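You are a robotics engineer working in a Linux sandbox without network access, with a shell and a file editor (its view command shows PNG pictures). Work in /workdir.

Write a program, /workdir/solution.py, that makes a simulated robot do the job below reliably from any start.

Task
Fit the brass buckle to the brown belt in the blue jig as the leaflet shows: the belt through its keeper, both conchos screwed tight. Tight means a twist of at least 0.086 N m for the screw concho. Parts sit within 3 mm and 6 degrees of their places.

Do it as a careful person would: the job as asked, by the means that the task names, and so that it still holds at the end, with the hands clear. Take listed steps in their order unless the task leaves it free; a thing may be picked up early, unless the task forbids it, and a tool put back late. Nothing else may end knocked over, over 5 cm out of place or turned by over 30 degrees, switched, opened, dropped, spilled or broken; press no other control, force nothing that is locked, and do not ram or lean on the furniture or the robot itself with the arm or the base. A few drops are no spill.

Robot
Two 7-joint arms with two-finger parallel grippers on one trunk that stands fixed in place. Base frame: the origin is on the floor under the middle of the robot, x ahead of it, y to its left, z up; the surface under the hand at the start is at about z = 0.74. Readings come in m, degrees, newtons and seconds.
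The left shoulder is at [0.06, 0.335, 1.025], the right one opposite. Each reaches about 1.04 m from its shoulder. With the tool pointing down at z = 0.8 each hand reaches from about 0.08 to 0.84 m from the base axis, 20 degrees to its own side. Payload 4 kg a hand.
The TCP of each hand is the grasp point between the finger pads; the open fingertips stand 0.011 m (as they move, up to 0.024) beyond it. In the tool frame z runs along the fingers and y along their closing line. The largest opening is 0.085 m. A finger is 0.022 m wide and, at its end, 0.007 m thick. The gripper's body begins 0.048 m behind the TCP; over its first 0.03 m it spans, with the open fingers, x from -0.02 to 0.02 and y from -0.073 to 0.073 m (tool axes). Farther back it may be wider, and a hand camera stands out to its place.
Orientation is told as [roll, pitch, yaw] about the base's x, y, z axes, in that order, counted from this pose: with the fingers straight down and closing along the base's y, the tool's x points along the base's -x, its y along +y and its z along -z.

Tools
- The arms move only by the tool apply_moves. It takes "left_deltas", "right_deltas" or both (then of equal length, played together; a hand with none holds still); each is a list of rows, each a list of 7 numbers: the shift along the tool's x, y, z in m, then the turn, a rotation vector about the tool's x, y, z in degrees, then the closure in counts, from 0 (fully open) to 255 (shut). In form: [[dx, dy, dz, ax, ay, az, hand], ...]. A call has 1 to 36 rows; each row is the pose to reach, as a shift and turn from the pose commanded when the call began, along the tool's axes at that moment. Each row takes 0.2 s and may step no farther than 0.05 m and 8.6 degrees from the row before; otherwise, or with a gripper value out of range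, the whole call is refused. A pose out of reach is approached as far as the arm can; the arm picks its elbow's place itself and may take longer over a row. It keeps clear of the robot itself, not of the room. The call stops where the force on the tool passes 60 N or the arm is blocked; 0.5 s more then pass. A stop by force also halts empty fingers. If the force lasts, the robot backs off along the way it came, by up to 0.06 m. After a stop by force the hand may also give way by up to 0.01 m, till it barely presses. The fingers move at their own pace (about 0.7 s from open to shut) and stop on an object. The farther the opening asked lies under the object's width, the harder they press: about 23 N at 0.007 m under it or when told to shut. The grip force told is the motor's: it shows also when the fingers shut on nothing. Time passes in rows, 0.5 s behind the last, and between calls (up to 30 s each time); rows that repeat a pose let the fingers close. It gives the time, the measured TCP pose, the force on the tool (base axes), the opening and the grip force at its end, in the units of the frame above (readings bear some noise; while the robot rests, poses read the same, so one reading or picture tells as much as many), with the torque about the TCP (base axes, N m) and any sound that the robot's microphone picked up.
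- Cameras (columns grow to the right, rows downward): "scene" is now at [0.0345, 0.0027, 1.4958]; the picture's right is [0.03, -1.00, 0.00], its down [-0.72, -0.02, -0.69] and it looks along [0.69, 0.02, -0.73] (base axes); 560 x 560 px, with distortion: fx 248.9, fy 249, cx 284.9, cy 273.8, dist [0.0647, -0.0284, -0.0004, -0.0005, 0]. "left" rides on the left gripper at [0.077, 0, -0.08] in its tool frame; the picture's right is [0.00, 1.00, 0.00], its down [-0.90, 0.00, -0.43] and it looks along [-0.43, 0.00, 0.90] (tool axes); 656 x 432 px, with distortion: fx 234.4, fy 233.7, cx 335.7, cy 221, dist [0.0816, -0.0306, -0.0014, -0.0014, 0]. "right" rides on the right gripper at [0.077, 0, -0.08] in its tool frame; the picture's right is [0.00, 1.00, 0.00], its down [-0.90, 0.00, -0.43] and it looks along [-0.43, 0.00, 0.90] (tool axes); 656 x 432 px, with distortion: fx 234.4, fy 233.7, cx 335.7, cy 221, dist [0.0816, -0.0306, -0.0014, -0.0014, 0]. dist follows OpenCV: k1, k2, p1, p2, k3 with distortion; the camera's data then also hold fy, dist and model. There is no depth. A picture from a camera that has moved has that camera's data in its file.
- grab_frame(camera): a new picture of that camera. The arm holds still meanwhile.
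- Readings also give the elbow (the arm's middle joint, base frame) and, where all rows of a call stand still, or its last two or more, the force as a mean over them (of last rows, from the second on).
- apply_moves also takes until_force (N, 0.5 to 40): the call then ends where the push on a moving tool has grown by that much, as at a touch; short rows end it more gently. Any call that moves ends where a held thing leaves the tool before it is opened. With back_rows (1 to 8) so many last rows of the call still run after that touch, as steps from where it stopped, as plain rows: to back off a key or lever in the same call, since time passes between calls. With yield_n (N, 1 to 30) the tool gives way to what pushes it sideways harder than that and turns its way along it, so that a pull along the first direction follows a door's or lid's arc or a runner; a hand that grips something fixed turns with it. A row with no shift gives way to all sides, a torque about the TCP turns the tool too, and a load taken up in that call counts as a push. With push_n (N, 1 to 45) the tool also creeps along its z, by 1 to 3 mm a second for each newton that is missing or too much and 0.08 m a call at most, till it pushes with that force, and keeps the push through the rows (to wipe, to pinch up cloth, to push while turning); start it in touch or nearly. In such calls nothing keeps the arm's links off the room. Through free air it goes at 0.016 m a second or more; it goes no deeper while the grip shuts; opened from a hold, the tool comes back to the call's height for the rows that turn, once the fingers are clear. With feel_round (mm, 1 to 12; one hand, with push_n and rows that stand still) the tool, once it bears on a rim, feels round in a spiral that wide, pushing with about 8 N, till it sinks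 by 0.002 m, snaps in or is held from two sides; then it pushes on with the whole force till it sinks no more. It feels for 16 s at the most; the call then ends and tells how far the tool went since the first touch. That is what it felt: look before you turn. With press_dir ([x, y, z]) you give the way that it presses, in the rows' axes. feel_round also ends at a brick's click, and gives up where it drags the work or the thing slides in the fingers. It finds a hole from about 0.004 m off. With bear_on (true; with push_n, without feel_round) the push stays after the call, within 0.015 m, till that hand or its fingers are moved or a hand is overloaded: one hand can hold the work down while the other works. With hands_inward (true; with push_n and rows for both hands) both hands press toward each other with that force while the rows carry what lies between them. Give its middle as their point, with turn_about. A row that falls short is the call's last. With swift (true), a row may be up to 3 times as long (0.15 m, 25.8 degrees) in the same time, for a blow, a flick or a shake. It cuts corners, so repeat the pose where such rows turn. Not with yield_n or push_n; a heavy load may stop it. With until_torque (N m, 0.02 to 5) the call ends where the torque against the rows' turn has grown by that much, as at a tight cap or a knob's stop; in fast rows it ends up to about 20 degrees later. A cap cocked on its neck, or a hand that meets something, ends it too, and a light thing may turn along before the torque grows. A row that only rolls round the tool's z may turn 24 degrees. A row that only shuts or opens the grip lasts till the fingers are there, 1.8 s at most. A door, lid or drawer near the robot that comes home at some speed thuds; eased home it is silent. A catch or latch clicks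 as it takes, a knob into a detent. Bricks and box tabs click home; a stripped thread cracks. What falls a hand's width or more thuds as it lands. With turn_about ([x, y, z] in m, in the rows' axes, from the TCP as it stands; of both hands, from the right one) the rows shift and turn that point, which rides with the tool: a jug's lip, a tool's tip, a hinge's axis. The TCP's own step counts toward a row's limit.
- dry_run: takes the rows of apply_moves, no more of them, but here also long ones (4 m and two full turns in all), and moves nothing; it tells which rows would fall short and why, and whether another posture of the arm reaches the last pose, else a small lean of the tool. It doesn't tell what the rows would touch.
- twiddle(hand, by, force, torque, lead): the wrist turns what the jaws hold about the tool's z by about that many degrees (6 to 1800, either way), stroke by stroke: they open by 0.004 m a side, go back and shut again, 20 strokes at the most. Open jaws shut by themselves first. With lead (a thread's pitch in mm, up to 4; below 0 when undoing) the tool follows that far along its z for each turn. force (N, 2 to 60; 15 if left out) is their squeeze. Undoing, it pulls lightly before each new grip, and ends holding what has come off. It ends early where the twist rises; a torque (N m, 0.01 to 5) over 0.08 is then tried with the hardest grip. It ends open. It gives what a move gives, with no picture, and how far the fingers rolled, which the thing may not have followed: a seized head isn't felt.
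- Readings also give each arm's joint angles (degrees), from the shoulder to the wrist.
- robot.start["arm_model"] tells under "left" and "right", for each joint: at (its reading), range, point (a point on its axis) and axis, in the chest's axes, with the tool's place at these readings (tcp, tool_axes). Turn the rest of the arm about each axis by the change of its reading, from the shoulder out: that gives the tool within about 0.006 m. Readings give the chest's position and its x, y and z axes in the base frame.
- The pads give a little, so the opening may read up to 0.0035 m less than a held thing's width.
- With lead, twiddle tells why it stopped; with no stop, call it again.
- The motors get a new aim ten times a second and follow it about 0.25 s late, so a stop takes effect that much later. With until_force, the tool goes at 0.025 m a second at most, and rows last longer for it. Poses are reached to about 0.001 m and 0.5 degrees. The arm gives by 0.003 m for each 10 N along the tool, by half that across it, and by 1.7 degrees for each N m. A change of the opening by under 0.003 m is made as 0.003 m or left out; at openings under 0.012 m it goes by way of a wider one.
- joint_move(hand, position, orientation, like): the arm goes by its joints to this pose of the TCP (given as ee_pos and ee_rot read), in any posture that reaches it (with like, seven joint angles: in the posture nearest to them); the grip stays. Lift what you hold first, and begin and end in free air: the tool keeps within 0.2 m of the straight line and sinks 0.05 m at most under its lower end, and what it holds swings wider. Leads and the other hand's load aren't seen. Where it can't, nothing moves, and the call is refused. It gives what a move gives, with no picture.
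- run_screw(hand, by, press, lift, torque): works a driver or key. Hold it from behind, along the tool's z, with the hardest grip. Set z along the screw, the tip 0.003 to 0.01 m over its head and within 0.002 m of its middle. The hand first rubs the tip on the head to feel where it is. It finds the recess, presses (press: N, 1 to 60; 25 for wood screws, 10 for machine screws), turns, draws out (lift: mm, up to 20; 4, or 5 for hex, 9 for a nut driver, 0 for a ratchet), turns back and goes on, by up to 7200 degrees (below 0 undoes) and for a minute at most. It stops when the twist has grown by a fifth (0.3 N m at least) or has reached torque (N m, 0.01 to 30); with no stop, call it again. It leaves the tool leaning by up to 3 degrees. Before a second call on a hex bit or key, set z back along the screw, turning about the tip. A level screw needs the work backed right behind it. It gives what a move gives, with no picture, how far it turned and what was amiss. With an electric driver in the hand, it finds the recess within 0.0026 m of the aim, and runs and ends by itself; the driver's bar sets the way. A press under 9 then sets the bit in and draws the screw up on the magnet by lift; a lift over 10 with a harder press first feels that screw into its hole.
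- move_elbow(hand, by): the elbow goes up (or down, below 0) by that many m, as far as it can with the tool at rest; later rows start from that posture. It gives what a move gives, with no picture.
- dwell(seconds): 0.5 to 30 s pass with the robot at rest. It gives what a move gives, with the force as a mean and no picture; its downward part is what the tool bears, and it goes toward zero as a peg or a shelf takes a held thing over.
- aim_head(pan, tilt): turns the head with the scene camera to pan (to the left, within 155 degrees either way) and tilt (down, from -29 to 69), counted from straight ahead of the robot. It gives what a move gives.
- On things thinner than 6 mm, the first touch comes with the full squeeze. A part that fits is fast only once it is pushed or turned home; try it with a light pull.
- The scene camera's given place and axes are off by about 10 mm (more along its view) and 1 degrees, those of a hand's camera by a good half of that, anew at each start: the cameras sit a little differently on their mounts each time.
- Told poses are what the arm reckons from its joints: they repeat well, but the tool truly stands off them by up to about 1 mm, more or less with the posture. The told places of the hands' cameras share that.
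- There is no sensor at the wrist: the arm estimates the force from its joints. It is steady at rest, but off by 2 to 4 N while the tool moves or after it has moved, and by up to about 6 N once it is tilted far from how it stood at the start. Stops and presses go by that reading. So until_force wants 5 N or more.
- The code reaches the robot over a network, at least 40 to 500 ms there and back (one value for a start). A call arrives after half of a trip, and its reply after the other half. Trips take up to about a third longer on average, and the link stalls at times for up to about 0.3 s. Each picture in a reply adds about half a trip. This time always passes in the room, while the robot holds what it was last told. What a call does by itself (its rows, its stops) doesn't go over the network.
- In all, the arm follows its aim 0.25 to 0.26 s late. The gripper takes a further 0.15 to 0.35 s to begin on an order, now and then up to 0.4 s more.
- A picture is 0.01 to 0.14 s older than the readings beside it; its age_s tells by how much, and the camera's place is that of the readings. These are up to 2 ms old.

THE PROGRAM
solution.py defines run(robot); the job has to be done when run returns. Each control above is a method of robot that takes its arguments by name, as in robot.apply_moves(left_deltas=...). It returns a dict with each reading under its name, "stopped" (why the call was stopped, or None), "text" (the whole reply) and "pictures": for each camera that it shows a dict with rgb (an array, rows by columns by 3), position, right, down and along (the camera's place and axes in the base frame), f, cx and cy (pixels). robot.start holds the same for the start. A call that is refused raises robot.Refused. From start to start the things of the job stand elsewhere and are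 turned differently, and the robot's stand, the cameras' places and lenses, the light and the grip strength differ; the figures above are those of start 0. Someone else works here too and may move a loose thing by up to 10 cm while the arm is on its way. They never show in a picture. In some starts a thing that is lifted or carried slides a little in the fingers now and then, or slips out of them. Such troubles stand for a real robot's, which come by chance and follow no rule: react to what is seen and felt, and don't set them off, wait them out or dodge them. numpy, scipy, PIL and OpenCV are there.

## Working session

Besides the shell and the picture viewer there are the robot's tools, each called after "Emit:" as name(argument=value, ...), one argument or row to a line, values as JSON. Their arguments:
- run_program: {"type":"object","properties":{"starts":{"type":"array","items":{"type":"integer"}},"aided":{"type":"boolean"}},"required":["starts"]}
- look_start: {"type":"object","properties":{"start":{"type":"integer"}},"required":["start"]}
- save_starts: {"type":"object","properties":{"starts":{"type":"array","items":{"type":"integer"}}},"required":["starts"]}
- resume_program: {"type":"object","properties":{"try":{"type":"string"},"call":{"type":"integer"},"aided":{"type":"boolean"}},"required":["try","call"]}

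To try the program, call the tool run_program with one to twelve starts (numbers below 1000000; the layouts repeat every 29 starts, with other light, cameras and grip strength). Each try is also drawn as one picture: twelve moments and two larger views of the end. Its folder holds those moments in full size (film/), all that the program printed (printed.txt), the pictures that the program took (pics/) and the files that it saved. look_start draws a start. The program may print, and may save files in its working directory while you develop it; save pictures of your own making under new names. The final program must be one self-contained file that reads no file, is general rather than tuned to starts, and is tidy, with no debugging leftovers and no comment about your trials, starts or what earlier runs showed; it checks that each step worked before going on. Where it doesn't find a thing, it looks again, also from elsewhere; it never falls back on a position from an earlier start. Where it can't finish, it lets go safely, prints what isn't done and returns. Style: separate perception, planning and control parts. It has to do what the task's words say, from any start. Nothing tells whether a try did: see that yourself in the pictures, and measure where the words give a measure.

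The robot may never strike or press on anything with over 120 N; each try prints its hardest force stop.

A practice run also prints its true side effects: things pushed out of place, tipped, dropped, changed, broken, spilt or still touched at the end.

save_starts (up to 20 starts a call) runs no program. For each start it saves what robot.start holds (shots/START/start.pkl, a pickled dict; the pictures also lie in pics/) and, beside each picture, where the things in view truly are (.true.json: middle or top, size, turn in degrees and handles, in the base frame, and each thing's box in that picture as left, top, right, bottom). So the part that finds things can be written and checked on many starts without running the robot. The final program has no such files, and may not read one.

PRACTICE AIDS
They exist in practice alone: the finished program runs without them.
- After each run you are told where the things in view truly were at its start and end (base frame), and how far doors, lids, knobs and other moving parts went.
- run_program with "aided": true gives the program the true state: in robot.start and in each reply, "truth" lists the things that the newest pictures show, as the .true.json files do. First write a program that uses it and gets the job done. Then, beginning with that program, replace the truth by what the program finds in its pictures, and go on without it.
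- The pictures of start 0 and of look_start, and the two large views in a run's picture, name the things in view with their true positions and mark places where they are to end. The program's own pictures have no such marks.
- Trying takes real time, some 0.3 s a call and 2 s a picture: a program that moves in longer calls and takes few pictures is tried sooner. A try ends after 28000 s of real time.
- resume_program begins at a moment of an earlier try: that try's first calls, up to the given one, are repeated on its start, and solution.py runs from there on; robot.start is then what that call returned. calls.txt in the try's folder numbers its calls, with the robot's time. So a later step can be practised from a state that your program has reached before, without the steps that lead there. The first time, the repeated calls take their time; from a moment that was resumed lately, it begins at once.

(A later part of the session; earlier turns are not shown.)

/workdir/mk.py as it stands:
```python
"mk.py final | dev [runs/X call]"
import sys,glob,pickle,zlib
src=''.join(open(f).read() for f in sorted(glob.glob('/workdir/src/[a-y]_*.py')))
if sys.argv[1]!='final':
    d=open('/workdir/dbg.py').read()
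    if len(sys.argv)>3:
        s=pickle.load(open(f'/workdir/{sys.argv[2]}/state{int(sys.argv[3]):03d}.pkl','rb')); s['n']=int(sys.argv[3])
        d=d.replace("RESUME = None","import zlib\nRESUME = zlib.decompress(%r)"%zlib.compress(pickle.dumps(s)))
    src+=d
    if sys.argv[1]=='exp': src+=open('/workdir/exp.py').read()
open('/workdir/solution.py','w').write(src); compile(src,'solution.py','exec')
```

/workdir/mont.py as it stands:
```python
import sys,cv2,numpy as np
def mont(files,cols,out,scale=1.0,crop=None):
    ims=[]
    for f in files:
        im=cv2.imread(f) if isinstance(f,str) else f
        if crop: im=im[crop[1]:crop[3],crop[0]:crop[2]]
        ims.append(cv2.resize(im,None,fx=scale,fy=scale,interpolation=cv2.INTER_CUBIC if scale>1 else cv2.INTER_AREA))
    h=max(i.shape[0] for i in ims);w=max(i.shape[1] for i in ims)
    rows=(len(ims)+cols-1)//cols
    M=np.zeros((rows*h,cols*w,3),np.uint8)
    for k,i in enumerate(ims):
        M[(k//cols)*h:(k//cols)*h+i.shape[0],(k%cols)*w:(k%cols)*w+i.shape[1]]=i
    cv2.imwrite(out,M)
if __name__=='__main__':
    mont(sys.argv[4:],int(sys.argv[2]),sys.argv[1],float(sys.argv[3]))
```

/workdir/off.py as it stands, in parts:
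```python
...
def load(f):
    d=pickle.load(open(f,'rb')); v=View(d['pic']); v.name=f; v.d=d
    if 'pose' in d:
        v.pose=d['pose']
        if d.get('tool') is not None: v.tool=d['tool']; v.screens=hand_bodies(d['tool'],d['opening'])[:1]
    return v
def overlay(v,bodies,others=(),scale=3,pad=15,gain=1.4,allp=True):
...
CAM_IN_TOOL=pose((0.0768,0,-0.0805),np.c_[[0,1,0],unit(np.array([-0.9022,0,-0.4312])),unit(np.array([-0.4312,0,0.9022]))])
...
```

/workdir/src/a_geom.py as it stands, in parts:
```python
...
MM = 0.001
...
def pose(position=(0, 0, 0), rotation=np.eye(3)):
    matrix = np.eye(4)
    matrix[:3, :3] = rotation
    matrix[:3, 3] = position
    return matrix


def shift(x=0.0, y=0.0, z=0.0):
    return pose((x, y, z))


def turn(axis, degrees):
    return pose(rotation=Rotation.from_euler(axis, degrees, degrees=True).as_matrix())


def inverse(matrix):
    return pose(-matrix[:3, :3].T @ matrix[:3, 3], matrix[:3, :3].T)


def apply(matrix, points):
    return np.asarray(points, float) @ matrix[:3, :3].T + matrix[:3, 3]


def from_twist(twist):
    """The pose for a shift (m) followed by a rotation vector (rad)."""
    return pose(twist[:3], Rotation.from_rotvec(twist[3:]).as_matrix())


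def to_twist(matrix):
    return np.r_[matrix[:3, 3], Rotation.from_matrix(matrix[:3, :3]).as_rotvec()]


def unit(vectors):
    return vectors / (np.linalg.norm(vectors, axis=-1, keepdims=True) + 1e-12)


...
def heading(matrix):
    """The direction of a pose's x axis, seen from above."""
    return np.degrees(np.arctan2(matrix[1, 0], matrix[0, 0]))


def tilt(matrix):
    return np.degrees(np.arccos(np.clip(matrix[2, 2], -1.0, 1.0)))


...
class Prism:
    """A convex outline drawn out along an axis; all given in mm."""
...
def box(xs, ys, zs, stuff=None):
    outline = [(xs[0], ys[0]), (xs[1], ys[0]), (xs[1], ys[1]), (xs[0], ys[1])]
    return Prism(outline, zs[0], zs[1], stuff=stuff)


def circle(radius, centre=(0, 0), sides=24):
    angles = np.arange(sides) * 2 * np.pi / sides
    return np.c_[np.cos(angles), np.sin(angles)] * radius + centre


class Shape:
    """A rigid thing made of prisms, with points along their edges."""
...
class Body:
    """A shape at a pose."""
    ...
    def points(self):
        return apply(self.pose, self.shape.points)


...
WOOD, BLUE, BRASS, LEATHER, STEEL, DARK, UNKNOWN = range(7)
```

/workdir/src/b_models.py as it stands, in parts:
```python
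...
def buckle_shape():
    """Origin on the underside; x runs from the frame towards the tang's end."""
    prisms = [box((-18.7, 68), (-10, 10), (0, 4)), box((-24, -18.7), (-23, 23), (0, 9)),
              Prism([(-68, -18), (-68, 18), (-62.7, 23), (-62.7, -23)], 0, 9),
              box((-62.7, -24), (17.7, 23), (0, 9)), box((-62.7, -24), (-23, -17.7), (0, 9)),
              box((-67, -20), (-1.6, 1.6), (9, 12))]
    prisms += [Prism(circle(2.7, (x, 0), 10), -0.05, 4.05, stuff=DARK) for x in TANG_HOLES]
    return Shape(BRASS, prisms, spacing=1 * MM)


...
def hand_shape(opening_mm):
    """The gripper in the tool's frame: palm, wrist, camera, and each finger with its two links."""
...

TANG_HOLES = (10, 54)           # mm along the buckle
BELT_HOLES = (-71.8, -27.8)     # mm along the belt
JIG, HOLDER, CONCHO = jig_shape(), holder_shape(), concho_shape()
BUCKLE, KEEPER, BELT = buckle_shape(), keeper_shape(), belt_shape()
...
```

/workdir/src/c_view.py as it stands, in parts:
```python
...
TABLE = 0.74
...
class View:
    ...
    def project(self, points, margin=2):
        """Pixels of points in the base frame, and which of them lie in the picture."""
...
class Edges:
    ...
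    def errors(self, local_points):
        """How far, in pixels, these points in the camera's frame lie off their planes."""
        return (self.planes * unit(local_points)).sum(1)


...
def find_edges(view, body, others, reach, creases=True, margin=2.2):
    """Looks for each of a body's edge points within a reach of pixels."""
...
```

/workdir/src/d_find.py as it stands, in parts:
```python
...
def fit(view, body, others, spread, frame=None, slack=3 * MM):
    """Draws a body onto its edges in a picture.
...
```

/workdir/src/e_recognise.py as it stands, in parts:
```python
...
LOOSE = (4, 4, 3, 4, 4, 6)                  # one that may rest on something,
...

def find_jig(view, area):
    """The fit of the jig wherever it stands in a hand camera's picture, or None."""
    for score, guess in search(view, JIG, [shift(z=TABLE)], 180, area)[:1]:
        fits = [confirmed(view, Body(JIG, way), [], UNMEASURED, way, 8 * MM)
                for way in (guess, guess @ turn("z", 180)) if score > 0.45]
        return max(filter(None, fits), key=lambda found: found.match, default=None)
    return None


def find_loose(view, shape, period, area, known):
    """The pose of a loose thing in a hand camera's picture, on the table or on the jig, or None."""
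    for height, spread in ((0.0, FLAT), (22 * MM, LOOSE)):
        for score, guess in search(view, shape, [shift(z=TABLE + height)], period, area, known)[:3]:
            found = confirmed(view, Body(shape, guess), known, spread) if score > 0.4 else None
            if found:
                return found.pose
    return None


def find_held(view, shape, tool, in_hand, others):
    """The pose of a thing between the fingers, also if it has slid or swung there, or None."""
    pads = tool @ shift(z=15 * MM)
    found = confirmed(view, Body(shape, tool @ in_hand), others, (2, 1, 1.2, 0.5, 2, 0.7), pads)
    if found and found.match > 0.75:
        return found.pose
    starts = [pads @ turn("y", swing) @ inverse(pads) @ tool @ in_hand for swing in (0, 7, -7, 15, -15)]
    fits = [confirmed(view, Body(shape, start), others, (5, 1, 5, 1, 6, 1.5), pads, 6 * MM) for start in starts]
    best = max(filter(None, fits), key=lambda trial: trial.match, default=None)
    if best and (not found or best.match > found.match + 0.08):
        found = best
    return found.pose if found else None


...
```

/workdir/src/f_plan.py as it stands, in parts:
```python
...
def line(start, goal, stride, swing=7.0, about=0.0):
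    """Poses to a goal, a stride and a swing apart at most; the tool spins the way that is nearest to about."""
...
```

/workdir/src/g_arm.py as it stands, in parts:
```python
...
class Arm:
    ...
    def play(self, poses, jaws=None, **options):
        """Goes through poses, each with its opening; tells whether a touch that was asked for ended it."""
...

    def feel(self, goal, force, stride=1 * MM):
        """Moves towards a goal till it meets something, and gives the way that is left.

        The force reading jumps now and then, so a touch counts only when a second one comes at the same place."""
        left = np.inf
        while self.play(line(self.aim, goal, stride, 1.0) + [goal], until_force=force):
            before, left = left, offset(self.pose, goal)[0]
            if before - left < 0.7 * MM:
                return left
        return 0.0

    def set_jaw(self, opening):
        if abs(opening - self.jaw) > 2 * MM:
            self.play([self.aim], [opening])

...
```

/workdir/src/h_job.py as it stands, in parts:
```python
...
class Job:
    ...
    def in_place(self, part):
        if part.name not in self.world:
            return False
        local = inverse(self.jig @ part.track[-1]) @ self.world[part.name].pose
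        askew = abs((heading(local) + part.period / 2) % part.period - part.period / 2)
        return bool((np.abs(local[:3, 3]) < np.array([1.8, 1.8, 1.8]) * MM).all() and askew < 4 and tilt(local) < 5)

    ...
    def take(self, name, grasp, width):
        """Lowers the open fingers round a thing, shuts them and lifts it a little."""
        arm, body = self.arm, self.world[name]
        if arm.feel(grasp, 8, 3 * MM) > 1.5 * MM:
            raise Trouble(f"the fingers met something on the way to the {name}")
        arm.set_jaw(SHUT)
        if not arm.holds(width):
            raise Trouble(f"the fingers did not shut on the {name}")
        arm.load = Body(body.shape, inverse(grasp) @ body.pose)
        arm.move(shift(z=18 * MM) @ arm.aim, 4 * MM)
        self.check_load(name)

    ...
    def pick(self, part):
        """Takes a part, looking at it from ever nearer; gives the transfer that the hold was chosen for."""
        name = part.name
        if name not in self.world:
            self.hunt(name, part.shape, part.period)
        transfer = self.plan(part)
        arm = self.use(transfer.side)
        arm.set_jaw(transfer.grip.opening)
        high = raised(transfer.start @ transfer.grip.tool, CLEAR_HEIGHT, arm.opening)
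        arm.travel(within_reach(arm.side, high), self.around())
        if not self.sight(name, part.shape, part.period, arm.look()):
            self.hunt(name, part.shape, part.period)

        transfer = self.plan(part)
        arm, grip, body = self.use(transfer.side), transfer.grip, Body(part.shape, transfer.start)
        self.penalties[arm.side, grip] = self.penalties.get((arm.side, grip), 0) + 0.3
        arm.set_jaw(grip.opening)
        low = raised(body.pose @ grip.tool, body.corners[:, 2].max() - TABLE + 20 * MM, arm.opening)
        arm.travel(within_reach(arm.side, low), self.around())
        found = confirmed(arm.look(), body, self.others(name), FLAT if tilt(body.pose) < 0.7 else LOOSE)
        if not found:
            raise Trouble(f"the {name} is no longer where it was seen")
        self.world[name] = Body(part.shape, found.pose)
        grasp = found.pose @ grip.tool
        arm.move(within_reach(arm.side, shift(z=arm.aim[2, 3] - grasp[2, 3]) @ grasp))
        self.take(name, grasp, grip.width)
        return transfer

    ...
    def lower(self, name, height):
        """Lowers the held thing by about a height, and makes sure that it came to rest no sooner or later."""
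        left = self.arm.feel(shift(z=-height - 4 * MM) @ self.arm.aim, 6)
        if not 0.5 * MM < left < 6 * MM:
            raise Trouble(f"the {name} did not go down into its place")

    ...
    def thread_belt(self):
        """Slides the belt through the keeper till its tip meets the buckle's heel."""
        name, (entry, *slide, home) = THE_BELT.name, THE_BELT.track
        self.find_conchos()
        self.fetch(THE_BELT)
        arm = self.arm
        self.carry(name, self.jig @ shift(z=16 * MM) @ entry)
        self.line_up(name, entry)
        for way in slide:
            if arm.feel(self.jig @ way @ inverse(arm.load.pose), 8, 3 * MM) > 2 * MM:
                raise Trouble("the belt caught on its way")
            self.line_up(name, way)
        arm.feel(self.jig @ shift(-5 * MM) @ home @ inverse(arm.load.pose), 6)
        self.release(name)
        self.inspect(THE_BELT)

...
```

```bash
cd /workdir; cat > t5.py <<'EOF'
from off import *
ims=[]
for n in (32,41):
    v=load(f'runs/015_start0/v{n:03d}.pkl'); d=v.d
    P=d['world']['buckle'] if d['load'] is None else d['tool']@d['load']
    oth=[Body(JIG,d['world']['jig'])]
    f=fit(v,Body(BUCKLE,P),oth,LOOSE); print(f.match,f.pose[:3,3])
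    ims+= [overlay(v,[Body(BUCKLE,f.pose)],oth,scale=4,pad=12)]
    im=ims[-1]
    px=v.project(Body(BUCKLE,f.pose).points)[0]; lo=(px.min(0)-10).astype(int); hi=(px.max(0)+10).astype(int)
    ims+=[np.clip(cv2.resize(v.rgb[max(lo[1],0):hi[1],lo[0]:hi[0]],None,fx=4,fy=4,interpolation=cv2.INTER_CUBIC)*1.4,0,255).astype(np.uint8)[:,:,::-1]]
mont(ims,4,'v/m.png')
EOF
python3 t5.py
```

```text
0.7258297258297258 [0.56105515 0.20002801 0.73796451]
0.6981981981981982 [0.70556042 0.05255005 0.76865729]
```

View /workdir/v/m.png

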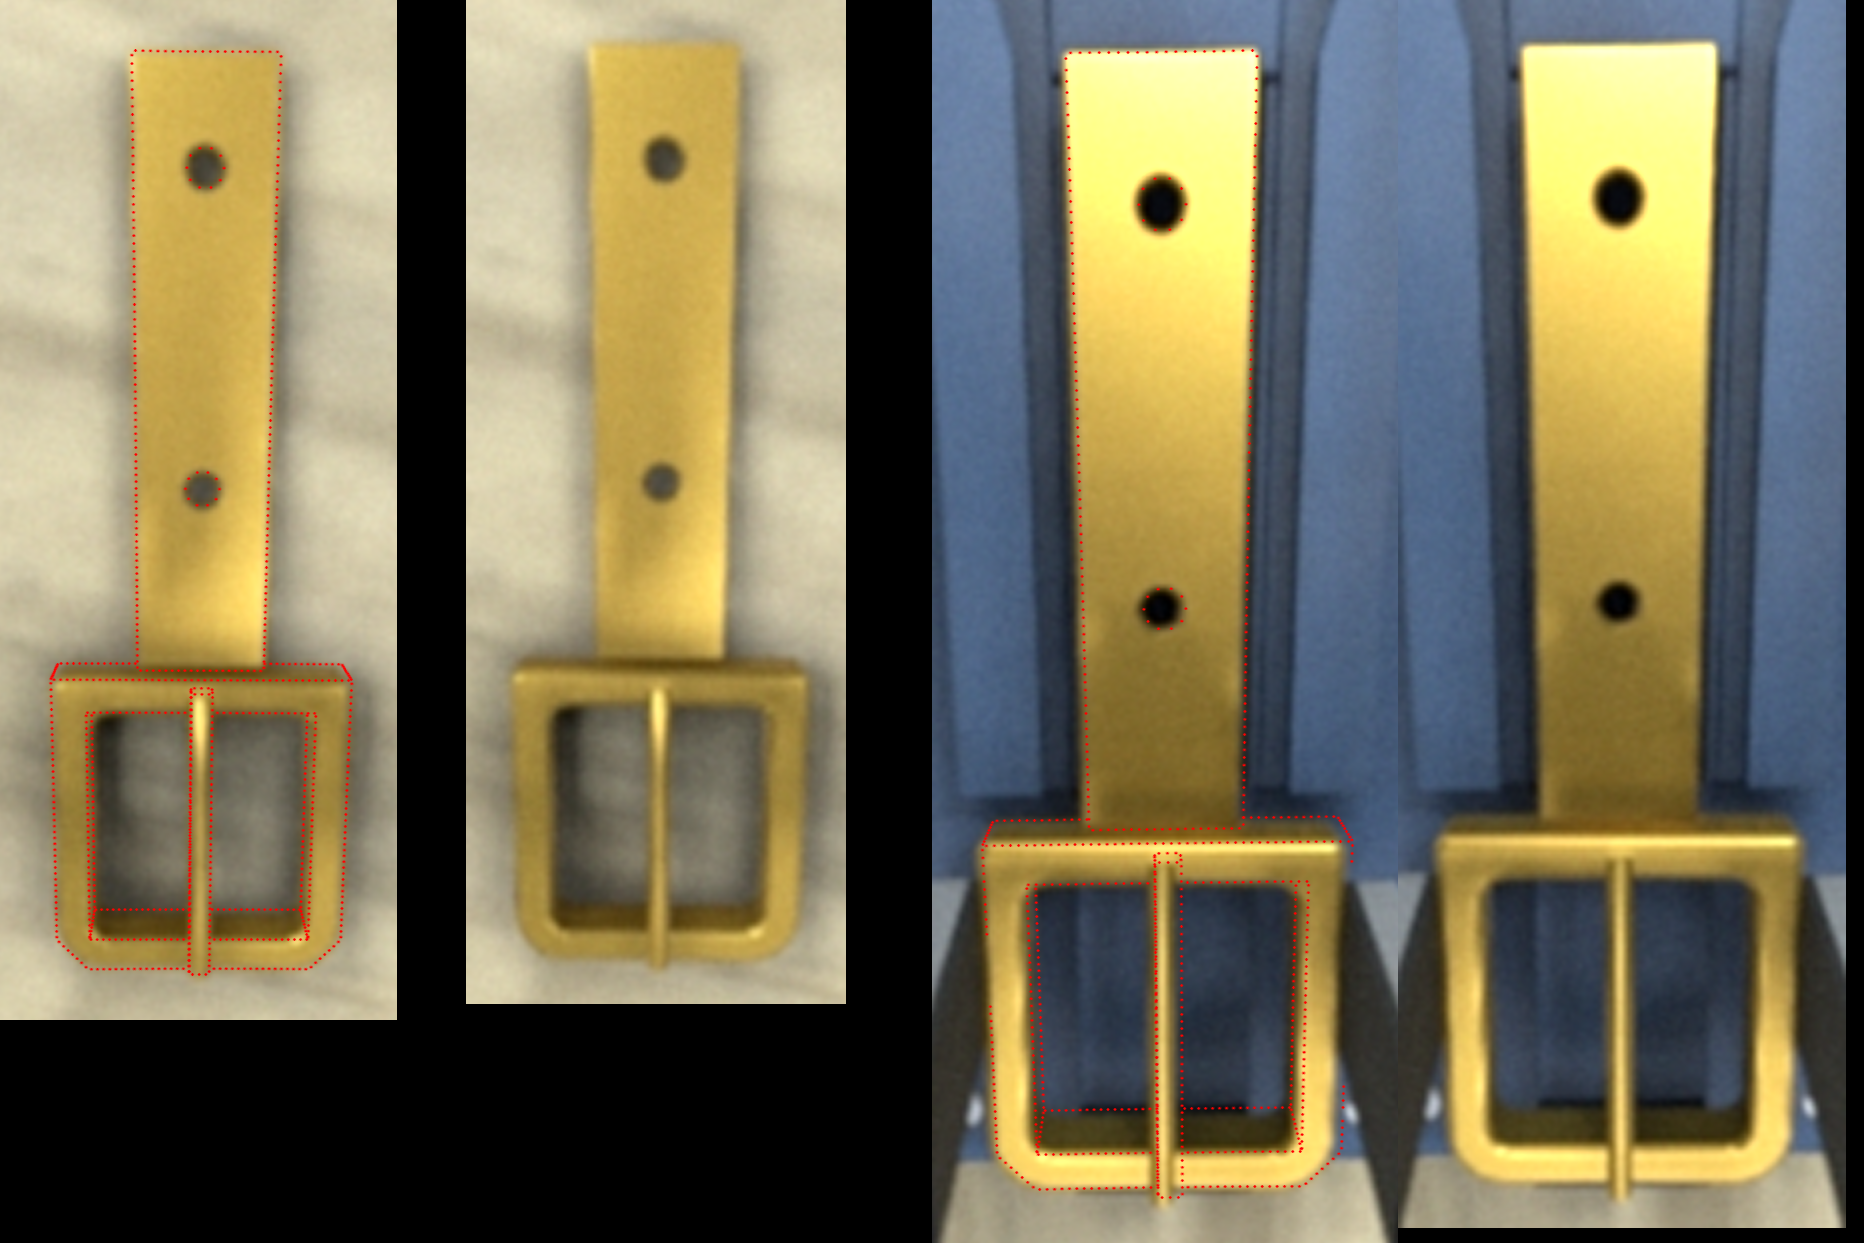

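```bash
cd /workdir; python3 - <<'EOF'
p='src/g_arm.py'; s=open(p).read()
a=s.index("    def feel("); b=s.index("    def set_jaw")
s=s[:a]+'''    def feel(self, goal, force, beyond=0.0, stride=1 * MM):
        """Moves to a goal, or somewhat beyond it, till it meets something; gives how far short of the goal it got.

        The force reading jumps now and then, so an early touch counts only when it comes twice at one place."""
        way = unit(goal[:3, 3] - self.aim[:3, 3])
        end, short = pose(beyond * way) @ goal, np.inf
        while True:
            touched = self.play(line(self.aim, end, stride, 1.0) + [end], until_force=force)
            before, short = short, (goal[:3, 3] - self.pose[:3, 3]) @ way
            if not touched or short < 0.8 * MM or before - short < 0.7 * MM:
                return short

'''+s[b:]
open(p,'w').write(s)
p='src/h_job.py'; s=open(p).read()
s=s.replace("arm.feel(grasp, 8, 3 * MM)","arm.feel(grasp, 8, stride=3 * MM)")
s=s.replace('''        left = self.arm.feel(shift(z=-height - 4 * MM) @ self.arm.aim, 6)
        if not 0.5 * MM < left < 6 * MM:''','''        if abs(self.arm.feel(shift(z=-height) @ self.arm.aim, 6, beyond=4.5 * MM)) > 2.2 * MM:''')
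s=s.replace("inverse(arm.load.pose), 8, 3 * MM) > 2 * MM","inverse(arm.load.pose), 8, stride=3 * MM) > 2 * MM")
s=s.replace("arm.feel(self.jig @ shift(-5 * MM) @ home @ inverse(arm.load.pose), 6)","arm.feel(self.jig @ home @ inverse(arm.load.pose), 6, beyond=4.5 * MM)")
s=s.replace('''        self.world[name] = Body(part.shape, found.pose)
        grasp = found.pose @ grip.tool
''','''        self.world[name] = Body(part.shape, settled(found.pose))
        grasp = self.world[name].pose @ grip.tool
''')
open(p,'w').write(s)
p='src/e_recognise.py'; s=open(p).read()
s=s.replace('''def find_jig(''','''def settled(seen):
    """A pose that is close to lying flat on the table, made to do so."""
    flat = abs(seen[2, 3] - TABLE) < 3 * MM and tilt(seen) < 2
    return shift(*seen[:2, 3], TABLE) @ turn("z", heading(seen)) if flat else seen


def find_jig(''',1).replace('''            if found:
                return found.pose
    return None


def find_held''','''            if found:
                return settled(found.pose)
    return None


def find_held''').replace("if found and found.match > 0.75:\n        return found.pose","if found and found.match > 0.62:\n        return found.pose")
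open(p,'w').write(s)
EOF
python3 mk.py dev runs/015_start0 27; sed -n 26,29p runs/015_start0/calls.txt
```

```text
26 79.8 s apply_moves
27 79.9 s grab_frame
28 83.4 s apply_moves
29 86.0 s apply_moves
```

Emit:
resume_program(
  try="runs/015_start0",
  call=27,
  aided=true,
)

```text
start 0: the program ran to its end; ended at 112 s after 18 calls; force stops 0; side effects: none; picture: runs/016_start0/film.png
truly, at the start (base frame, m): brass buckle middle [0.561, 0.2, 0.744], turned -167.0 degrees; belt keeper middle [0.662, 0.275, 0.747], turned 11.0 degrees; drilled belt strap middle [0.511, -0.033, 0.773], turned -110.0 degrees; screw concho middle [0.705, -0.214, 0.758], turned -90.0 degrees; screw concho middle [0.705, -0.266, 0.758], turned -90.0 degrees; brass buckle prong middle [0.604, 0.21, 0.751], turned to -0.0 degrees (shut 0.0, open 75.0)
truly, at the end (base frame, m): brass buckle middle [0.705, 0.052, 0.764], turned -90.0 degrees; belt keeper middle [0.662, 0.275, 0.747], turned 11.0 degrees; drilled belt strap middle [0.511, -0.033, 0.773], turned -110.0 degrees; screw concho middle [0.705, -0.214, 0.758], turned -90.0 degrees; screw concho middle [0.705, -0.266, 0.758], turned -90.0 degrees; brass buckle prong middle [0.706, 0.097, 0.771], turned to -0.0 degrees (shut 0.0, open 75.0); buckle leaflet middle [0.982, -0.102, 0.873], turned -79.0 degrees; drive punch middle [0.77, 0.423, 0.782], turned -90.0 degrees; drive punch middle [0.77, 0.459, 0.782], turned -90.0 degrees; thumb nut middle [0.605, 0.475, 0.747], turned -90.0 degrees; drive punch middle [0.77, 0.495, 0.782], turned -90.0 degrees; drive punch middle [0.77, 0.531, 0.782], turned -90.0 degrees
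truly, parts that move: brass buckle prong turns from 0 (shut) to 75 (open) degrees: -0 at the start, -0 to -0 on the way, -0 at the end
598.6, 208.4, 791.8] [0.0, 12.1, 13.1] j[33, 74, 135] F[0.4, -0.2, 1.0] o64.4/0
#34 92s l lay_in.fetch.pick.take.feel [597.8, 208.4, 764.6] [0.0, 11.6, 13.1] j[34, 71, 135] F[-0.5, -1.0, 0.4] o64.4/0
#35 94s l lay_in.fetch.pick.take.set_jaw [597.7, 208.3, 764.5] [-0.1, 11.6, 13.0] j[34, 70, 135] F[-0.8, -0.6, 0.3] o46.0/23
#36 96s l lay_in.fetch.pick.take.move [597.6, 208.4, 783.0] [-0.1, 11.5, 13.0] j[33, 72, 135] F[0.4, 0.6, -2.3] o46.0/23
#37 LOOK left lay_in.fetch.pick.take.check_load
     fit  buckle m0.79 c0.95 [561.1, 201.0, 757.2] h-166.9 t0.1 moved 1.3/0.6 | true [0.561, 0.2] z0.758 h-167.0 t0
#38 100s l lay_in.carry.travel [706.6, 89.3, 807.9] [0.0, 11.5, 89.7] j[16, 68, 67] F[0.5, -0.9, -2.2] o46.0/23
#39 LOOK left lay_in.line_up.check_load
     fit  buckle m0.75 c0.93 [705.6, 52.4, 781.4] h-89.8 t0.5 moved 0.8/0.7 | true [0.705, 0.052] z0.783 h-90.0 t0
     fit  jig m0.86 c0.90 [705.6, 1.3, 739.7] h-90.0 t0.1 moved 0.6/0.1
#40 104s l lay_in.line_up.move [706.9, 89.4, 794.5] [0.4, 11.5, 89.8] j[16, 68, 67] F[-0.3, 0.4, -2.3] o46.0/23
#41 LOOK left lay_in.line_up.check_load
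     fit  buckle m0.71 c0.94 [705.6, 52.4, 768.3] h-89.8 t0.1 moved 0.3/0.2 | true [0.706, 0.052] z0.77 h-90.0 t0
     fit  jig m0.89 c0.89 [705.6, 1.1, 739.6] h-89.9 t0.1 moved 0.2/0.1
#42 109s l lay_in.lower.feel [706.4, 90.0, 784.9] [0.4, 11.5, 89.8] j[16, 66, 67] F[-1.0, 0.7, -1.2] o46.0/23 stopped in row 15 (left hand): force
#43 110s l lay_in.release.let_go.set_jaw [706.5, 90.0, 785.1] [0.4, 11.6, 89.8] j[16, 66, 67] F[-0.3, 0.6, -1.3] o55.6/0
#44 112s l lay_in.inspect.move [706.4, 89.7, 819.9] [0.4, 11.6, 89.8] j[16, 70, 67] F[0.3, 0.3, -1.1] o55.6/0
#45 LOOK left lay_in.inspect
     fit  jig m0.91 c0.91 [705.6, 0.9, 739.8] h-89.9 t0.2 moved 0.3/0.1
     fit  buckle m0.69 c0.94 [705.6, 53.4, 755.9] h-90.2 t1.6 moved 3.0/1.6 | true [0.705, 0.052] z0.76 h-90.0 t0
Traceback (most recent call last):
  File "solution.py", line 1535, in run
    job.run()
    ~~~~~~~^^
  File "solution.py", line 1442, in run
    step()
    ~~~~^^
  File "solution.py", line 1329, in lay_in
    self.inspect(part)
    ~~~~~~~~~~~~^^^^^^
  File "solution.py", line 1353, in inspect
    raise Trouble(f"the {part.name} does not lie right in the jig")
<run_path>.Trouble: the buckle does not lie right in the jig

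MISSING ['the buckle is not in its place', 'the keeper is not in its place', 'the belt is not in its place', 'the first concho is not screwed tight', 'the second concho is not screwed tight']
```

```bash
cd /workdir; cat > refine.py <<'EOF'
from off import *
def refine(make,params,free,items,reaches=(2.5,2.5,2,2,1.5,1.5,1.5),psig=1.5):
    "items: dicts view, pose, others, sig(6) ; pose prior stays at the first pose"
    p0=dict(params)
    for it in items: it['t']=np.zeros(6)
    n=len(free)+6*len(items)
    for reach in reaches:
        sh=make(params); D=[]
        for f in free:
            for e in (1e-4,-1e-4):
                q=dict(params); q[f]+=e; pts=make(q).points
                if pts.shape==sh.points.shape: D.append((pts-sh.points)/e); break
            else: raise Exception(f)
        D=np.array(D); H=np.zeros((n,n)); g=np.zeros(n)
        for i,it in enumerate(items):
            v=it['view']; P=it['pose']@from_twist(it['t']); e=find_edges(v,Body(sh,P),[*v.screens,*it['others']],reach)
            T=inverse(v.pose)@P; X=sh.points[e.index]; Xc=apply(T,X); r=e.errors(Xc)
            G=e.planes/np.linalg.norm(Xc,axis=1,keepdims=True)@T[:3,:3]
            J=np.zeros((len(r),n)); J[:,:len(free)]=np.einsum('fnk,nk->nf',D[:,e.index],G)
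            o=len(free)+6*i; J[:,o:o+6]=np.c_[G,np.cross(X,G)]
            w=e.weights/(1+(r/(0.3*reach))**2)/0.5**2/max(1,len(r)/100)
            H+=J.T@(J*w[:,None]); g+=J.T@(w*r); it['m']=(np.abs(r)<0.9).sum()/max(e.expected,1)
        sig=np.r_[[psig]*len(free),np.concatenate([np.array(it['sig'])/U for it in items])]
        x=np.r_[[params[f]-p0[f] for f in free],np.concatenate([it['t'] for it in items])]
        A=H+np.diag(sig**-2.); dx=-np.linalg.solve(A,g+x/sig**2); sd=np.sqrt(np.diag(np.linalg.inv(A)))
        for j,f in enumerate(free): params[f]+=dx[j]
        for i,it in enumerate(items): it['t']+=dx[len(free)+6*i:][:6]
    print('  '.join(f'{f}={params[f]:.2f}({sd[j]:.2f})' for j,f in enumerate(free)))
    print('match',[round(float(it['m']),2) for it in items])
    return make(params)
SH=dict(jig=JIG,holder=HOLDER,buckle=BUCKLE,keeper=KEEPER,belt=BELT)
TN=dict(buckle='brass buckle',keeper='belt keeper',belt='drilled belt strap',concho='screw concho')
def true_pose(v,name,near_to=None):
    ts=[t for t in v.d['truth'] if t['name']==TN[name]]
    t=ts[0] if near_to is None else min(ts,key=lambda t:np.linalg.norm(np.array(t['centre'][:2])-near_to[:2]))
    return shift(*t['centre'][:2],t['foot_top_z'][0]+(0.007 if name=='concho' else 0))@turn('z',t['yaw'])
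def others(v,name): return [Body(SH.get(k,CONCHO),P) for k,P in v.d['world'].items() if k!=name]
def old_views(pattern,key):
    mounts=pickle.load(open('jig3.pkl','rb'))[2]; out=[]
    for f in sorted(glob.glob(pattern)):
        v=load(f); v.pose=v.told@mounts[key]; v.screens=[Body(hand_shape(85),v.told@inverse(CAM_IN_TOOL))]; out.append(v)
    return out
EOF
cat > t6.py <<'EOF'
from refine import *
def make(p):
    w,i,h,fx,fi,hx,hi,c=(p[k] for k in 'w i h fx fi hx hi c'.split())
    prisms=[box((hx,p['e']),(-p['t'],p['t']),(0,p['th'])),box((hi,hx),(-w,w),(0,h)),
      Prism([(fx,-w+c),(fx,w-c),(fi,w),(fi,-w)],0,h),box((fi,hi),(i,w),(0,h)),box((fi,hi),(-w,-i),(0,h)),
      box((p['px'],-21),(-p['pw'],p['pw']),(h,p['ph']))]
    prisms+=[Prism(circle(p['r'],(x,0),10),-0.05,p['th']+0.05,stuff=DARK) for x in (p['h1'],p['h2'])]
    return Shape(BRASS,prisms,spacing=1*MM)
P=dict(w=22.8,i=17.2,h=8.5,fx=-67.8,fi=-62.7,hx=-18.7,hi=-24.1,c=4.5,e=67.9,t=9.9,th=3.9,px=-67.5,pw=1.5,ph=11.2,r=2.6,h1=10,h2=54)
items=[]
for f in ['015_start0/v030','015_start0/v032','015_start0/v037','015_start0/v039','015_start0/v041','016_start0/v037','016_start0/v041','016_start0/v045']:
    v=load(f'runs/{f}.pkl'); items.append(dict(view=v,pose=true_pose(v,'buckle'),others=others(v,'buckle'),sig=(1,1,0.4,0.2,0.2,0.6)))
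for v in old_views('runs/005_start1/snap_u*.pkl','1l'):
    items.append(dict(view=v,pose=shift(0.51,0.246,0.74)@turn('z',137),others=[],sig=(1,1,0.4,0.2,0.2,0.6)))
for it in items:
    f=fit(it['view'],Body(BUCKLE,it['pose']),it['others'],(2,2,0.1,0.1,0.1,1)); print(round(f.match,2),(to_twist(inverse(it['pose'])@f.pose)*U).round(1)); it['pose']=f.pose
sh=refine(make,P,list(P),items)
for it in items:
    f=fit(it['view'],Body(sh,it['pose']),it['others'],LOOSE); print(round(f.match,2),(to_twist(inverse(it['pose'])@f.pose)*U).round(1))
EOF
python3 t6.py
```

```text
0.82 [ 0.1  0.  -0.   0.  -0.   0. ]
0.64 [ 0.5 -0.1 -0.1  0.  -0.   0.2]
0.73 [-0.5 -0.5 -0.1 -0.  -0.   0.1]
0.59 [ 0.1  0.4 -0.   0.   0.1  0. ]
0.58 [-0.1 -0.5 -0.  -0.  -0.   0.5]
0.77 [-0.1 -0.9 -0.1  0.  -0.   0.2]
0.58 [ 0.3 -0.4 -0.1 -0.  -0.   0.3]
0.61 [ 0.1  0.4 -0.  -0.  -0.1  0. ]
0.7 [-0.3 -0.  -0.2 -0.   0.  -0.5]
0.73 [-0.  -0.4 -0.2  0.1  0.  -0.5]
0.54 [ 0.5 -0.5 -0.1 -0.1 -0.1 -0.2]
0.67 [ 0.   0.  -0.2 -0.1  0.  -0.1]
0.72 [-0.2 -0.6 -0.1 -0.  -0.  -0.4]
0.78 [-0.7 -0.3 -0.1 -0.  -0.1 -0.4]
w=22.48(0.04)  i=17.22(0.05)  h=8.11(0.06)  fx=-68.00(0.24)  fi=-62.88(0.23)  hx=-18.71(0.22)  hi=-24.08(0.22)  c=4.63(0.17)  e=67.55(0.23)  t=9.93(0.02)  th=3.52(0.08)  px=-67.95(0.33)  pw=0.91(0.03)  ph=11.15(0.14)  r=2.79(0.05)  h1=9.72(0.24)  h2=53.61(0.24)
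match [0.96, 0.88, 0.75, 0.8, 0.83, 0.77, 0.82, 0.93, 0.89, 0.79, 0.58, 0.84, 0.85, 0.81]
0.97 [ 0.1  0.3 -0.6  3.5  0.3 -0.2]
0.9 [-0.3  0.1 -0.8  0.4  0.6 -0.2]
0.78 [-0.2  0.   0.1 -0.6 -0.1 -0.1]
0.89 [-0.3  0.  -0.5  0.5 -0.3  0.1]
0.89 [-0.3  0.4 -0.2 -0.4 -0.1 -0.4]
0.79 [-0.   0.   0.4 -0.6 -0.1 -0.1]
0.87 [-0.5  0.4 -0.6 -0.5 -0.1 -0.4]
0.92 [-0.9  0.5 -1.6 -0.3  0.7 -0.1]
0.89 [ 0.1 -0.3  0.5 -0.7 -0.   0.3]
0.76 [ 0.   0.2  0.7 -0.3  0.   0.2]
0.52 [-0.4  0.1  0.9 -0.8  0.1 -0.4]
0.83 [ 0.1 -0.3  0.6  0.6  0.1 -0.1]
0.85 [ 0.5 -0.1  0.4 -0.3  0.6  0.1]
0.8 [ 1.  -0.   0.6 -0.   0.5  0.1]
```

```bash
cd /workdir; python3 - <<'EOF'
p='src/b_models.py'; s=open(p).read()
a=s.index("    prisms = [box((-18.7, 68)"); b=s.index("    return Shape(BRASS, prisms, spacing=1 * MM)")
s=s[:a]+'''    prisms = [box((-18.7, 67.7), (-9.9, 9.9), (0, 3.6)), box((-24.1, -18.7), (-22.5, 22.5), (0, 8.1)),
              Prism([(-68, -17.9), (-68, 17.9), (-62.9, 22.5), (-62.9, -22.5)], 0, 8.1),
              box((-62.9, -24.1), (17.2, 22.5), (0, 8.1)), box((-62.9, -24.1), (-22.5, -17.2), (0, 8.1)),
              box((-68, -21), (-1, 1), (8.1, 11.2))]
    prisms += [Prism(circle(2.8, (x, 0), 10), -0.05, 3.65, stuff=DARK) for x in TANG_HOLES]
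'''+s[b:]
s=s.replace("TANG_HOLES = (10, 54)           #","TANG_HOLES = (9.8, 53.8)        #")
open(p,'w').write(s)
p='src/h_job.py'; s=open(p).read()
s=s.replace("np.array([1.8, 1.8, 1.8]) * MM","np.array([1.8, 1.8, 2.8]) * MM")
open(p,'w').write(s)
EOF
python3 mk.py dev runs/015_start0 27
```

```text
(no output)
```

Emit:
resume_program(
  try="runs/015_start0",
  call=27,
  aided=true,
)

```text
start 0: the program ran to its end; ended at 224 s after 75 calls; force stops 0; side effects: bk concho0 is still touched; picture: runs/017_start0/film.png
truly, at the start (base frame, m): brass buckle middle [0.561, 0.2, 0.744], turned -167.0 degrees; belt keeper middle [0.662, 0.275, 0.747], turned 11.0 degrees; drilled belt strap middle [0.511, -0.033, 0.773], turned -110.0 degrees; screw concho middle [0.705, -0.214, 0.758], turned -90.0 degrees; screw concho middle [0.705, -0.266, 0.758], turned -90.0 degrees; brass buckle prong middle [0.604, 0.21, 0.751], turned to -0.0 degrees (shut 0.0, open 75.0)
truly, at the end (base frame, m): brass buckle middle [0.705, 0.052, 0.764], turned -90.0 degrees; belt keeper middle [0.705, -0.038, 0.769], turned -90.0 degrees; drilled belt strap middle [0.705, -0.029, 0.797], turned -90.0 degrees; screw concho middle [0.705, -0.213, 0.776], turned -90.0 degrees; screw concho middle [0.705, -0.266, 0.758], turned -90.0 degrees; buckle leaflet middle [0.982, -0.102, 0.873], turned -79.0 degrees; brass buckle prong middle [0.705, 0.097, 0.771], turned to -0.0 degrees (shut 0.0, open 75.0); thumb nut middle [0.605, 0.55, 0.747], turned -90.0 degrees; thumb nut middle [0.605, 0.475, 0.747], turned -90.0 degrees; stop pin middle [0.68, 0.545, 0.761], turned -90.0 degrees; drive punch middle [0.77, 0.567, 0.782], turned -90.0 degrees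; drive punch middle [0.77, 0.531, 0.782], turned -90.0 degrees; drive punch middle [0.77, 0.495, 0.782], turned -90.0 degrees; drive punch middle [0.77, 0.459, 0.782], turned -90.0 degrees; drive punch middle [0.77, 0.423, 0.782], turned -90.0 degrees
truly, parts that move: brass buckle prong turns from 0 (shut) to 75 (open) degrees: -0 at the start, -0 to -0 on the way, -0 at the end
7 [703.8, 0.5, 740.0] h-89.8 t0.3 moved 0.4/0.1
     fit  belt m0.91 c0.94 [703.9, -30.0, 761.4] h-89.6 t1.0 moved 2.4/0.7 | true [0.705, -0.029] z0.764 h-90.0 t0
=== STEP after call 95; missing: 2
     plan concho ('right', 18, 10, 80, -20, 0.4)
#96 216s r screw_in.travel [700.8, -214.8, 805.6] [0.0, 17.9, -169.7] j[16, 33, -12] F[0.5, 1.4, 1.1] o41.6/0
#97 LOOK right screw_in
     fit  holder m0.80 c0.78 [704.4, -240.2, 739.7] h90.6 t0.2 moved 0.6/0.3
     fit  concho m0.79 c0.95 [704.3, -213.8, 755.8] h10.2 t0.0 moved 0.5/0.0 | true [0.705, -0.214] z0.749 h-90.0 t0
#98 218s r screw_in.move [701.2, -214.9, 798.4] [0.0, 17.9, -169.6] j[16, 32, -12] F[-0.1, 0.4, 2.3] o41.6/0
#99 220s r screw_in.take.feel [701.3, -214.2, 783.9] [0.0, 17.9, -169.6] j[16, 30, -12] F[1.5, 0.7, 1.2] o41.6/0
#100 222s r screw_in.take.set_jaw [701.4, -213.7, 784.2] [0.0, 17.9, -170.0] j[16, 30, -12] F[-0.1, 0.2, 1.0] o21.6/23
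#101 223s r screw_in.take.move [700.9, -213.8, 802.0] [0.0, 17.9, -170.0] j[16, 32, -12] F[-0.5, -0.1, 1.3] o21.6/22
#102 LOOK right screw_in.take.check_load
     FAIL concho m0.35 c0.20 [704.0, -213.1, 772.8] h9.9 t5.2 moved 1.4/5.3 | true [0.705, -0.213] z0.767 h-90.0 t0
     FAIL concho m0.22 c0.14 [719.6, -210.0, 805.5] h10.0 t15.7 moved 35.1/15.8 | true [0.705, -0.213] z0.767 h-90.0 t0
     FAIL concho m0.22 c0.16 [719.0, -209.8, 806.1] h10.0 t16.6 moved 34.8/9.8 | true [0.705, -0.213] z0.767 h-90.0 t0
     FAIL concho m0.24 c0.14 [708.9, -213.4, 797.6] h11.3 t47.1 moved 23.9/54.2 | true [0.705, -0.213] z0.767 h-90.0 t0
     FAIL concho m0.34 c0.17 [717.7, -209.7, 804.6] h9.1 t16.9 moved 32.1/2.5 | true [0.705, -0.213] z0.767 h-90.0 t0
     FAIL concho m0.25 c0.15 [705.8, -214.0, 788.0] h10.1 t52.6 moved 14.0/37.5 | true [0.705, -0.213] z0.767 h-90.0 t0
Traceback (most recent call last):
  File "solution.py", line 1535, in run
    job.run()
    ~~~~~~~^^
  File "solution.py", line 1442, in run
    step()
    ~~~~^^
  File "solution.py", line 1390, in screw_in
    self.take(name, concho.pose @ grip.tool, grip.width)
    ~~~~~~~~~^^^^^^^^^^^^^^^^^^^^^^^^^^^^^^^^^^^^^^^^^^^
  File "solution.py", line 1236, in take
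    self.check_load(name)
    ~~~~~~~~~~~~~~~^^^^^^
  File "solution.py", line 1220, in check_load
    raise Trouble(f"the {name} is not between the fingers as it should be")
<run_path>.Trouble: the first concho is not between the fingers as it should be

MISSING ['the first concho is not screwed tight', 'the second concho is not screwed tight']
```

```bash
cd /workdir; cat > lg.sh <<'EOF'
#!/bin/bash
# lg.sh run from to : compact log
awk -v a=${2:-0} -v b=${3:-9999} '/^#[0-9]+/{n=substr($1,2)+0} n>=a&&n<=b' runs/$1*/printed.txt | sed -E 's/lay_in\.|thread_belt\.|screw_in\.|fetch\.|survey\.//g; s/ j\[[^]]*\]//; s/, /,/g' | grep -v -E "LOOK|set_jaw" | cut -c1-${W:-170}
EOF
chmod +x lg.sh; ./lg.sh 017 45 95
cat > ov.py <<'EOF'
"ov.py run:n:name[,name] ... overlays of the believed poses"
from refine import *
ims=[]
for a in sys.argv[2:]:
    r,n,names=a.split(':'); v=load(glob.glob(f'runs/{r}*/v{int(n):03d}.pkl')[0]); d=v.d; B=[]
    if names=='':
        ims.append(np.clip(v.rgb*1.3,0,255).astype(np.uint8)[:,:,::-1]); continue
    for k in names.split(','):
        if k.startswith('+'): B.append(Body(SH.get(k[1:],CONCHO),d['tool']@d['load']))
        else: B.append(Body(SH.get(k,CONCHO),d['world'][{'c0':'first concho','c1':'second concho'}.get(k,k)]))
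    sc=int(sys.argv[1]); ims.append(overlay(v,B,scale=sc,pad=22))
mont(ims,min(len(ims),4 if max(i.shape[1] for i in ims)<500 else 2),'v/m.png')
EOF
python3 ov.py 5 017:97:c0 017:102:+c0
```

```text
     fit  jig m0.91 c0.90 [705.8,1.1,739.9] h-89.9 t0.2 moved 0.2/0.1
     fit  buckle m0.95 c0.97 [706.1,51.8,758.7] h-89.9 t0.4 moved 0.8/0.6 | true [0.705,0.051] z0.76 h-90.0 t0
=== STEP after call 45; missing: 4
     plan keeper ('left',20,0,0.78,None)
#46 120s l pick.travel [656.4,274.2,867.0] [-0.3,19.8,-160.3] F[0.4,1.8,1.3] o55.6/0
     search keeper 0.87 [663.0,276.1,740.0] h10.7 t0.0;
     fit  keeper m0.84 c0.88 [663.8,277.0,739.8] h11.2 t0.0 moved 1.2/0.5 | true [0.662,0.275] z0.74 h11.0 t0
     plan keeper ('left',12,0,0.87,None)
#48 124s l pick.travel [662.0,276.7,796.1] [0.1,12.1,-168.8] F[-0.1,-0.2,0.6] o55.6/0
     fit  keeper m0.75 c0.90 [662.5,275.9,737.9] h12.2 t0.1 moved 2.8/1.0 | true [0.662,0.275] z0.74 h11.0 t0
#50 125s l pick.move [661.0,275.8,796.1] [0.1,12.1,-167.8] F[-0.2,-1.0,1.5] o55.6/0
#51 127s l pick.take.feel [660.1,275.8,771.5] [0.1,12.1,-167.8] F[-0.1,0.0,0.6] o55.6/0
#53 131s l pick.take.move [660.6,276.3,790.0] [0.1,12.1,-167.8] F[0.0,0.6,1.3] o38.4/23
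     fit  keeper m0.84 c0.95 [661.4,278.5,756.3] h11.8 t5.1 moved 2.6/5.2 | true [0.662,0.276] z0.758 h12.0 t0
#55 137s l carry.travel [703.9,-33.5,814.6] [0.0,17.3,90.6] F[1.9,-0.3,-0.4] o38.4/22
     fit  keeper m0.92 c0.94 [704.2,-37.4,780.7] h-89.5 t1.4 moved 1.9/1.3 | true [0.703,-0.039] z0.783 h-90.0 t5
     fit  jig m0.86 c0.93 [705.4,0.7,740.0] h-89.9 t0.2 moved 0.5/0.2
#57 139s l line_up.move [705.2,-34.5,803.3] [-0.3,15.5,90.0] F[1.9,-2.0,-1.3] o38.4/22
     fit  keeper m0.96 c0.94 [705.3,-37.4,768.6] h-90.0 t0.8 moved 0.8/1.3 | true [0.705,-0.039] z0.771 h-90.0 t3
     fit  jig m0.83 c0.95 [705.3,0.8,739.9] h-89.9 t0.2 moved 0.2/0.1
#59 141s l line_up.move [704.9,-36.2,804.2] [-0.2,14.7,90.1] F[1.9,-1.7,-1.0] o38.4/23
#60 144s l lower.feel [705.7,-35.4,795.5] [-0.2,14.7,90.1] F[1.8,-1.0,0.2] o38.4/23 stopped in row 15 (left hand): force
#62 147s l inspect.move [706.1,-35.8,830.9] [-0.3,14.8,90.0] F[0.3,0.6,0.3] o47.6/0
     fit  jig m0.92 c0.90 [705.7,0.9,740.1] h-89.9 t0.3 moved 0.4/0.2
     fit  keeper m0.88 c0.95 [705.6,-36.2,758.3] h-89.9 t1.3 moved 3.1/1.1 | true [0.705,-0.039] z0.761 h-90.0 t15
=== STEP after call 63; missing: 3
#64 154s l find_conchos.hunt.view_of.use.park.travel [400.1,560.5,998.7] [0.2,-0.1,-145.0] F[0.5,-1.0,0.8] o47.6/0
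#65 158s r find_conchos.hunt.view_of.travel [619.5,-254.2,859.5] [0.1,19.9,-172.1] F[0.6,0.9,1.7] o85.2/0
     search holder 0.66 [704.5,-239.9,740.0] h89.4 t0.0;
     fit  holder m0.89 c0.70 [703.9,-239.9,740.2] h90.4 t0.1 moved 0.6/1.0
     fit  concho m0.88 c1.00 [704.0,-214.0,756.1] h90.4 t0.0 moved 0.2/0.0 | true [0.705,-0.214] z0.749 h-90.0 t0
     fit  concho m0.88 c1.00 [704.2,-265.7,756.0] h90.4 t0.0 moved 0.3/0.0 | true [0.705,-0.266] z0.749 h-90.0 t0
     plan belt ('right',33,180,2.3,None)
#69 164s r pick.travel [483.6,-104.1,869.1] [0.2,33.3,-110.9] F[2.0,-0.1,0.9] o50.4/0
     search belt 0.89 [509.7,-33.5,740.0] h-110.6 t0.0;
     fit  belt m0.95 c0.95 [509.8,-33.0,739.4] h-110.2 t0.1 moved 0.8/0.4 | true [0.511,-0.033] z0.74 h-110.0 t0
     plan belt ('right',33,180,2.26,None)
#71 167s r pick.travel [484.1,-102.0,849.6] [-0.4,33.0,-110.3] F[0.8,1.4,0.8] o50.4/0
     fit  belt m0.95 c0.95 [509.9,-32.9,739.3] h-110.1 t0.0 moved 0.7/0.1 | true [0.511,-0.033] z0.74 h-110.0 t0
#73 168s r pick.move [484.7,-101.5,849.7] [0.2,32.9,-110.1] F[1.8,1.0,1.3] o50.4/0
#74 174s r pick.take.feel [485.3,-101.8,783.3] [0.2,32.9,-110.1] F[0.7,0.8,0.9] o50.1/0
#76 178s r pick.take.move [485.3,-102.0,801.6] [0.2,32.8,-110.1] F[2.6,0.8,-0.4] o32.0/23
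     fit  belt m0.91 c0.93 [510.2,-33.2,757.5] h-110.1 t0.1 moved 0.6/0.3 | true [0.511,-0.033] z0.758 h-110.0 t0
#78 182s r carry.travel [705.8,-223.5,838.1] [0.4,29.0,-89.8] F[1.4,0.3,0.3] o32.0/22
     fit  belt m0.88 c0.90 [705.8,-153.3,788.7] h-90.0 t3.8 moved 0.6/0.1 | true [0.706,-0.151] z0.783 h-90.0 t4
     fit  jig m0.90 c0.90 [703.8,1.1,739.6] h-89.8 t0.3 moved 2.0/0.1
#80 184s r line_up.move [704.2,-223.3,823.8] [0.6,28.5,-89.3] F[1.6,0.5,-0.1] o32.0/23
     fit  belt m0.88 c0.90 [703.7,-153.5,773.9] h-89.5 t4.3 moved 0.2/0.1 | true [0.704,-0.151] z0.767 h-90.0 t4
     fit  jig m0.91 c0.91 [703.7,1.2,739.6] h-89.8 t0.2 moved 0.2/0.1
#82 186s r line_up.move [704.4,-224.5,822.6] [0.5,28.5,-89.8] F[1.4,0.0,0.5] o32.0/23
#83 189s r feel [704.7,-192.8,816.4] [0.7,30.7,-89.6] F[1.7,0.5,0.5] o32.0/23
     fit  belt m0.90 c0.91 [704.5,-121.2,769.0] h-89.9 t2.1 moved 0.3/0.0 | true [0.705,-0.12] z0.766 h-90.0 t2
     fit  jig m0.96 c0.93 [703.7,1.1,739.4] h-89.8 t0.3 moved 0.2/0.1
#85 191s r line_up.move [704.7,-192.7,816.1] [0.7,30.7,-89.6] F[1.7,0.6,0.5] o32.0/23
#86 193s r feel [703.7,-170.0,811.8] [0.4,32.2,-89.7] F[2.5,-0.5,0.8] o32.0/23
     fit  belt m0.95 c0.90 [703.4,-97.4,766.4] h-89.8 t0.5 moved 0.3/0.1 | true [0.704,-0.097] z0.766 h-90.0 t1
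     fit  jig m0.93 c0.92 [703.8,1.1,739.4] h-89.8 t0.2 moved 0.1/0.0
#88 195s r line_up.move [704.8,-169.9,811.9] [0.4,31.6,-89.7] F[2.6,0.5,0.5] o32.0/23
#89 200s r feel [704.0,-112.9,808.7] [0.3,32.5,-89.7] F[2.7,0.2,0.4] o32.0/22
     fit  belt m0.97 c0.91 [703.4,-40.3,764.1] h-89.7 t0.2 moved 0.5/0.2 | true [0.704,-0.04] z0.764 h-90.0 t0
     fit  jig m0.93 c0.91 [703.9,0.6,739.6] h-89.8 t0.2 moved 0.6/0.0
#91 202s r line_up.move [704.7,-113.5,809.6] [0.3,32.5,-89.7] F[2.0,-0.1,-0.9] o32.0/23
#92 206s r feel [704.6,-102.2,808.0] [0.3,32.5,-89.7] F[2.2,-0.1,0.0] o32.0/22 stopped in row 18 (right hand): force
#94 209s r inspect.move [704.8,-101.2,843.8] [0.3,32.5,-89.7] F[2.3,1.2,0.7] o41.6/0
     fit  jig m0.93 c0.87 [703.8,0.5,740.0] h-89.8 t0.3 moved 0.4/0.1
     fit  belt m0.91 c0.94 [703.9,-30.0,761.4] h-89.6 t1.0 moved 2.4/0.7 | true [0.705,-0.029] z0.764 h-90.0 t0
=== STEP after call 95; missing: 2
     plan concho ('right',18,10,80,-20,0.4)
```

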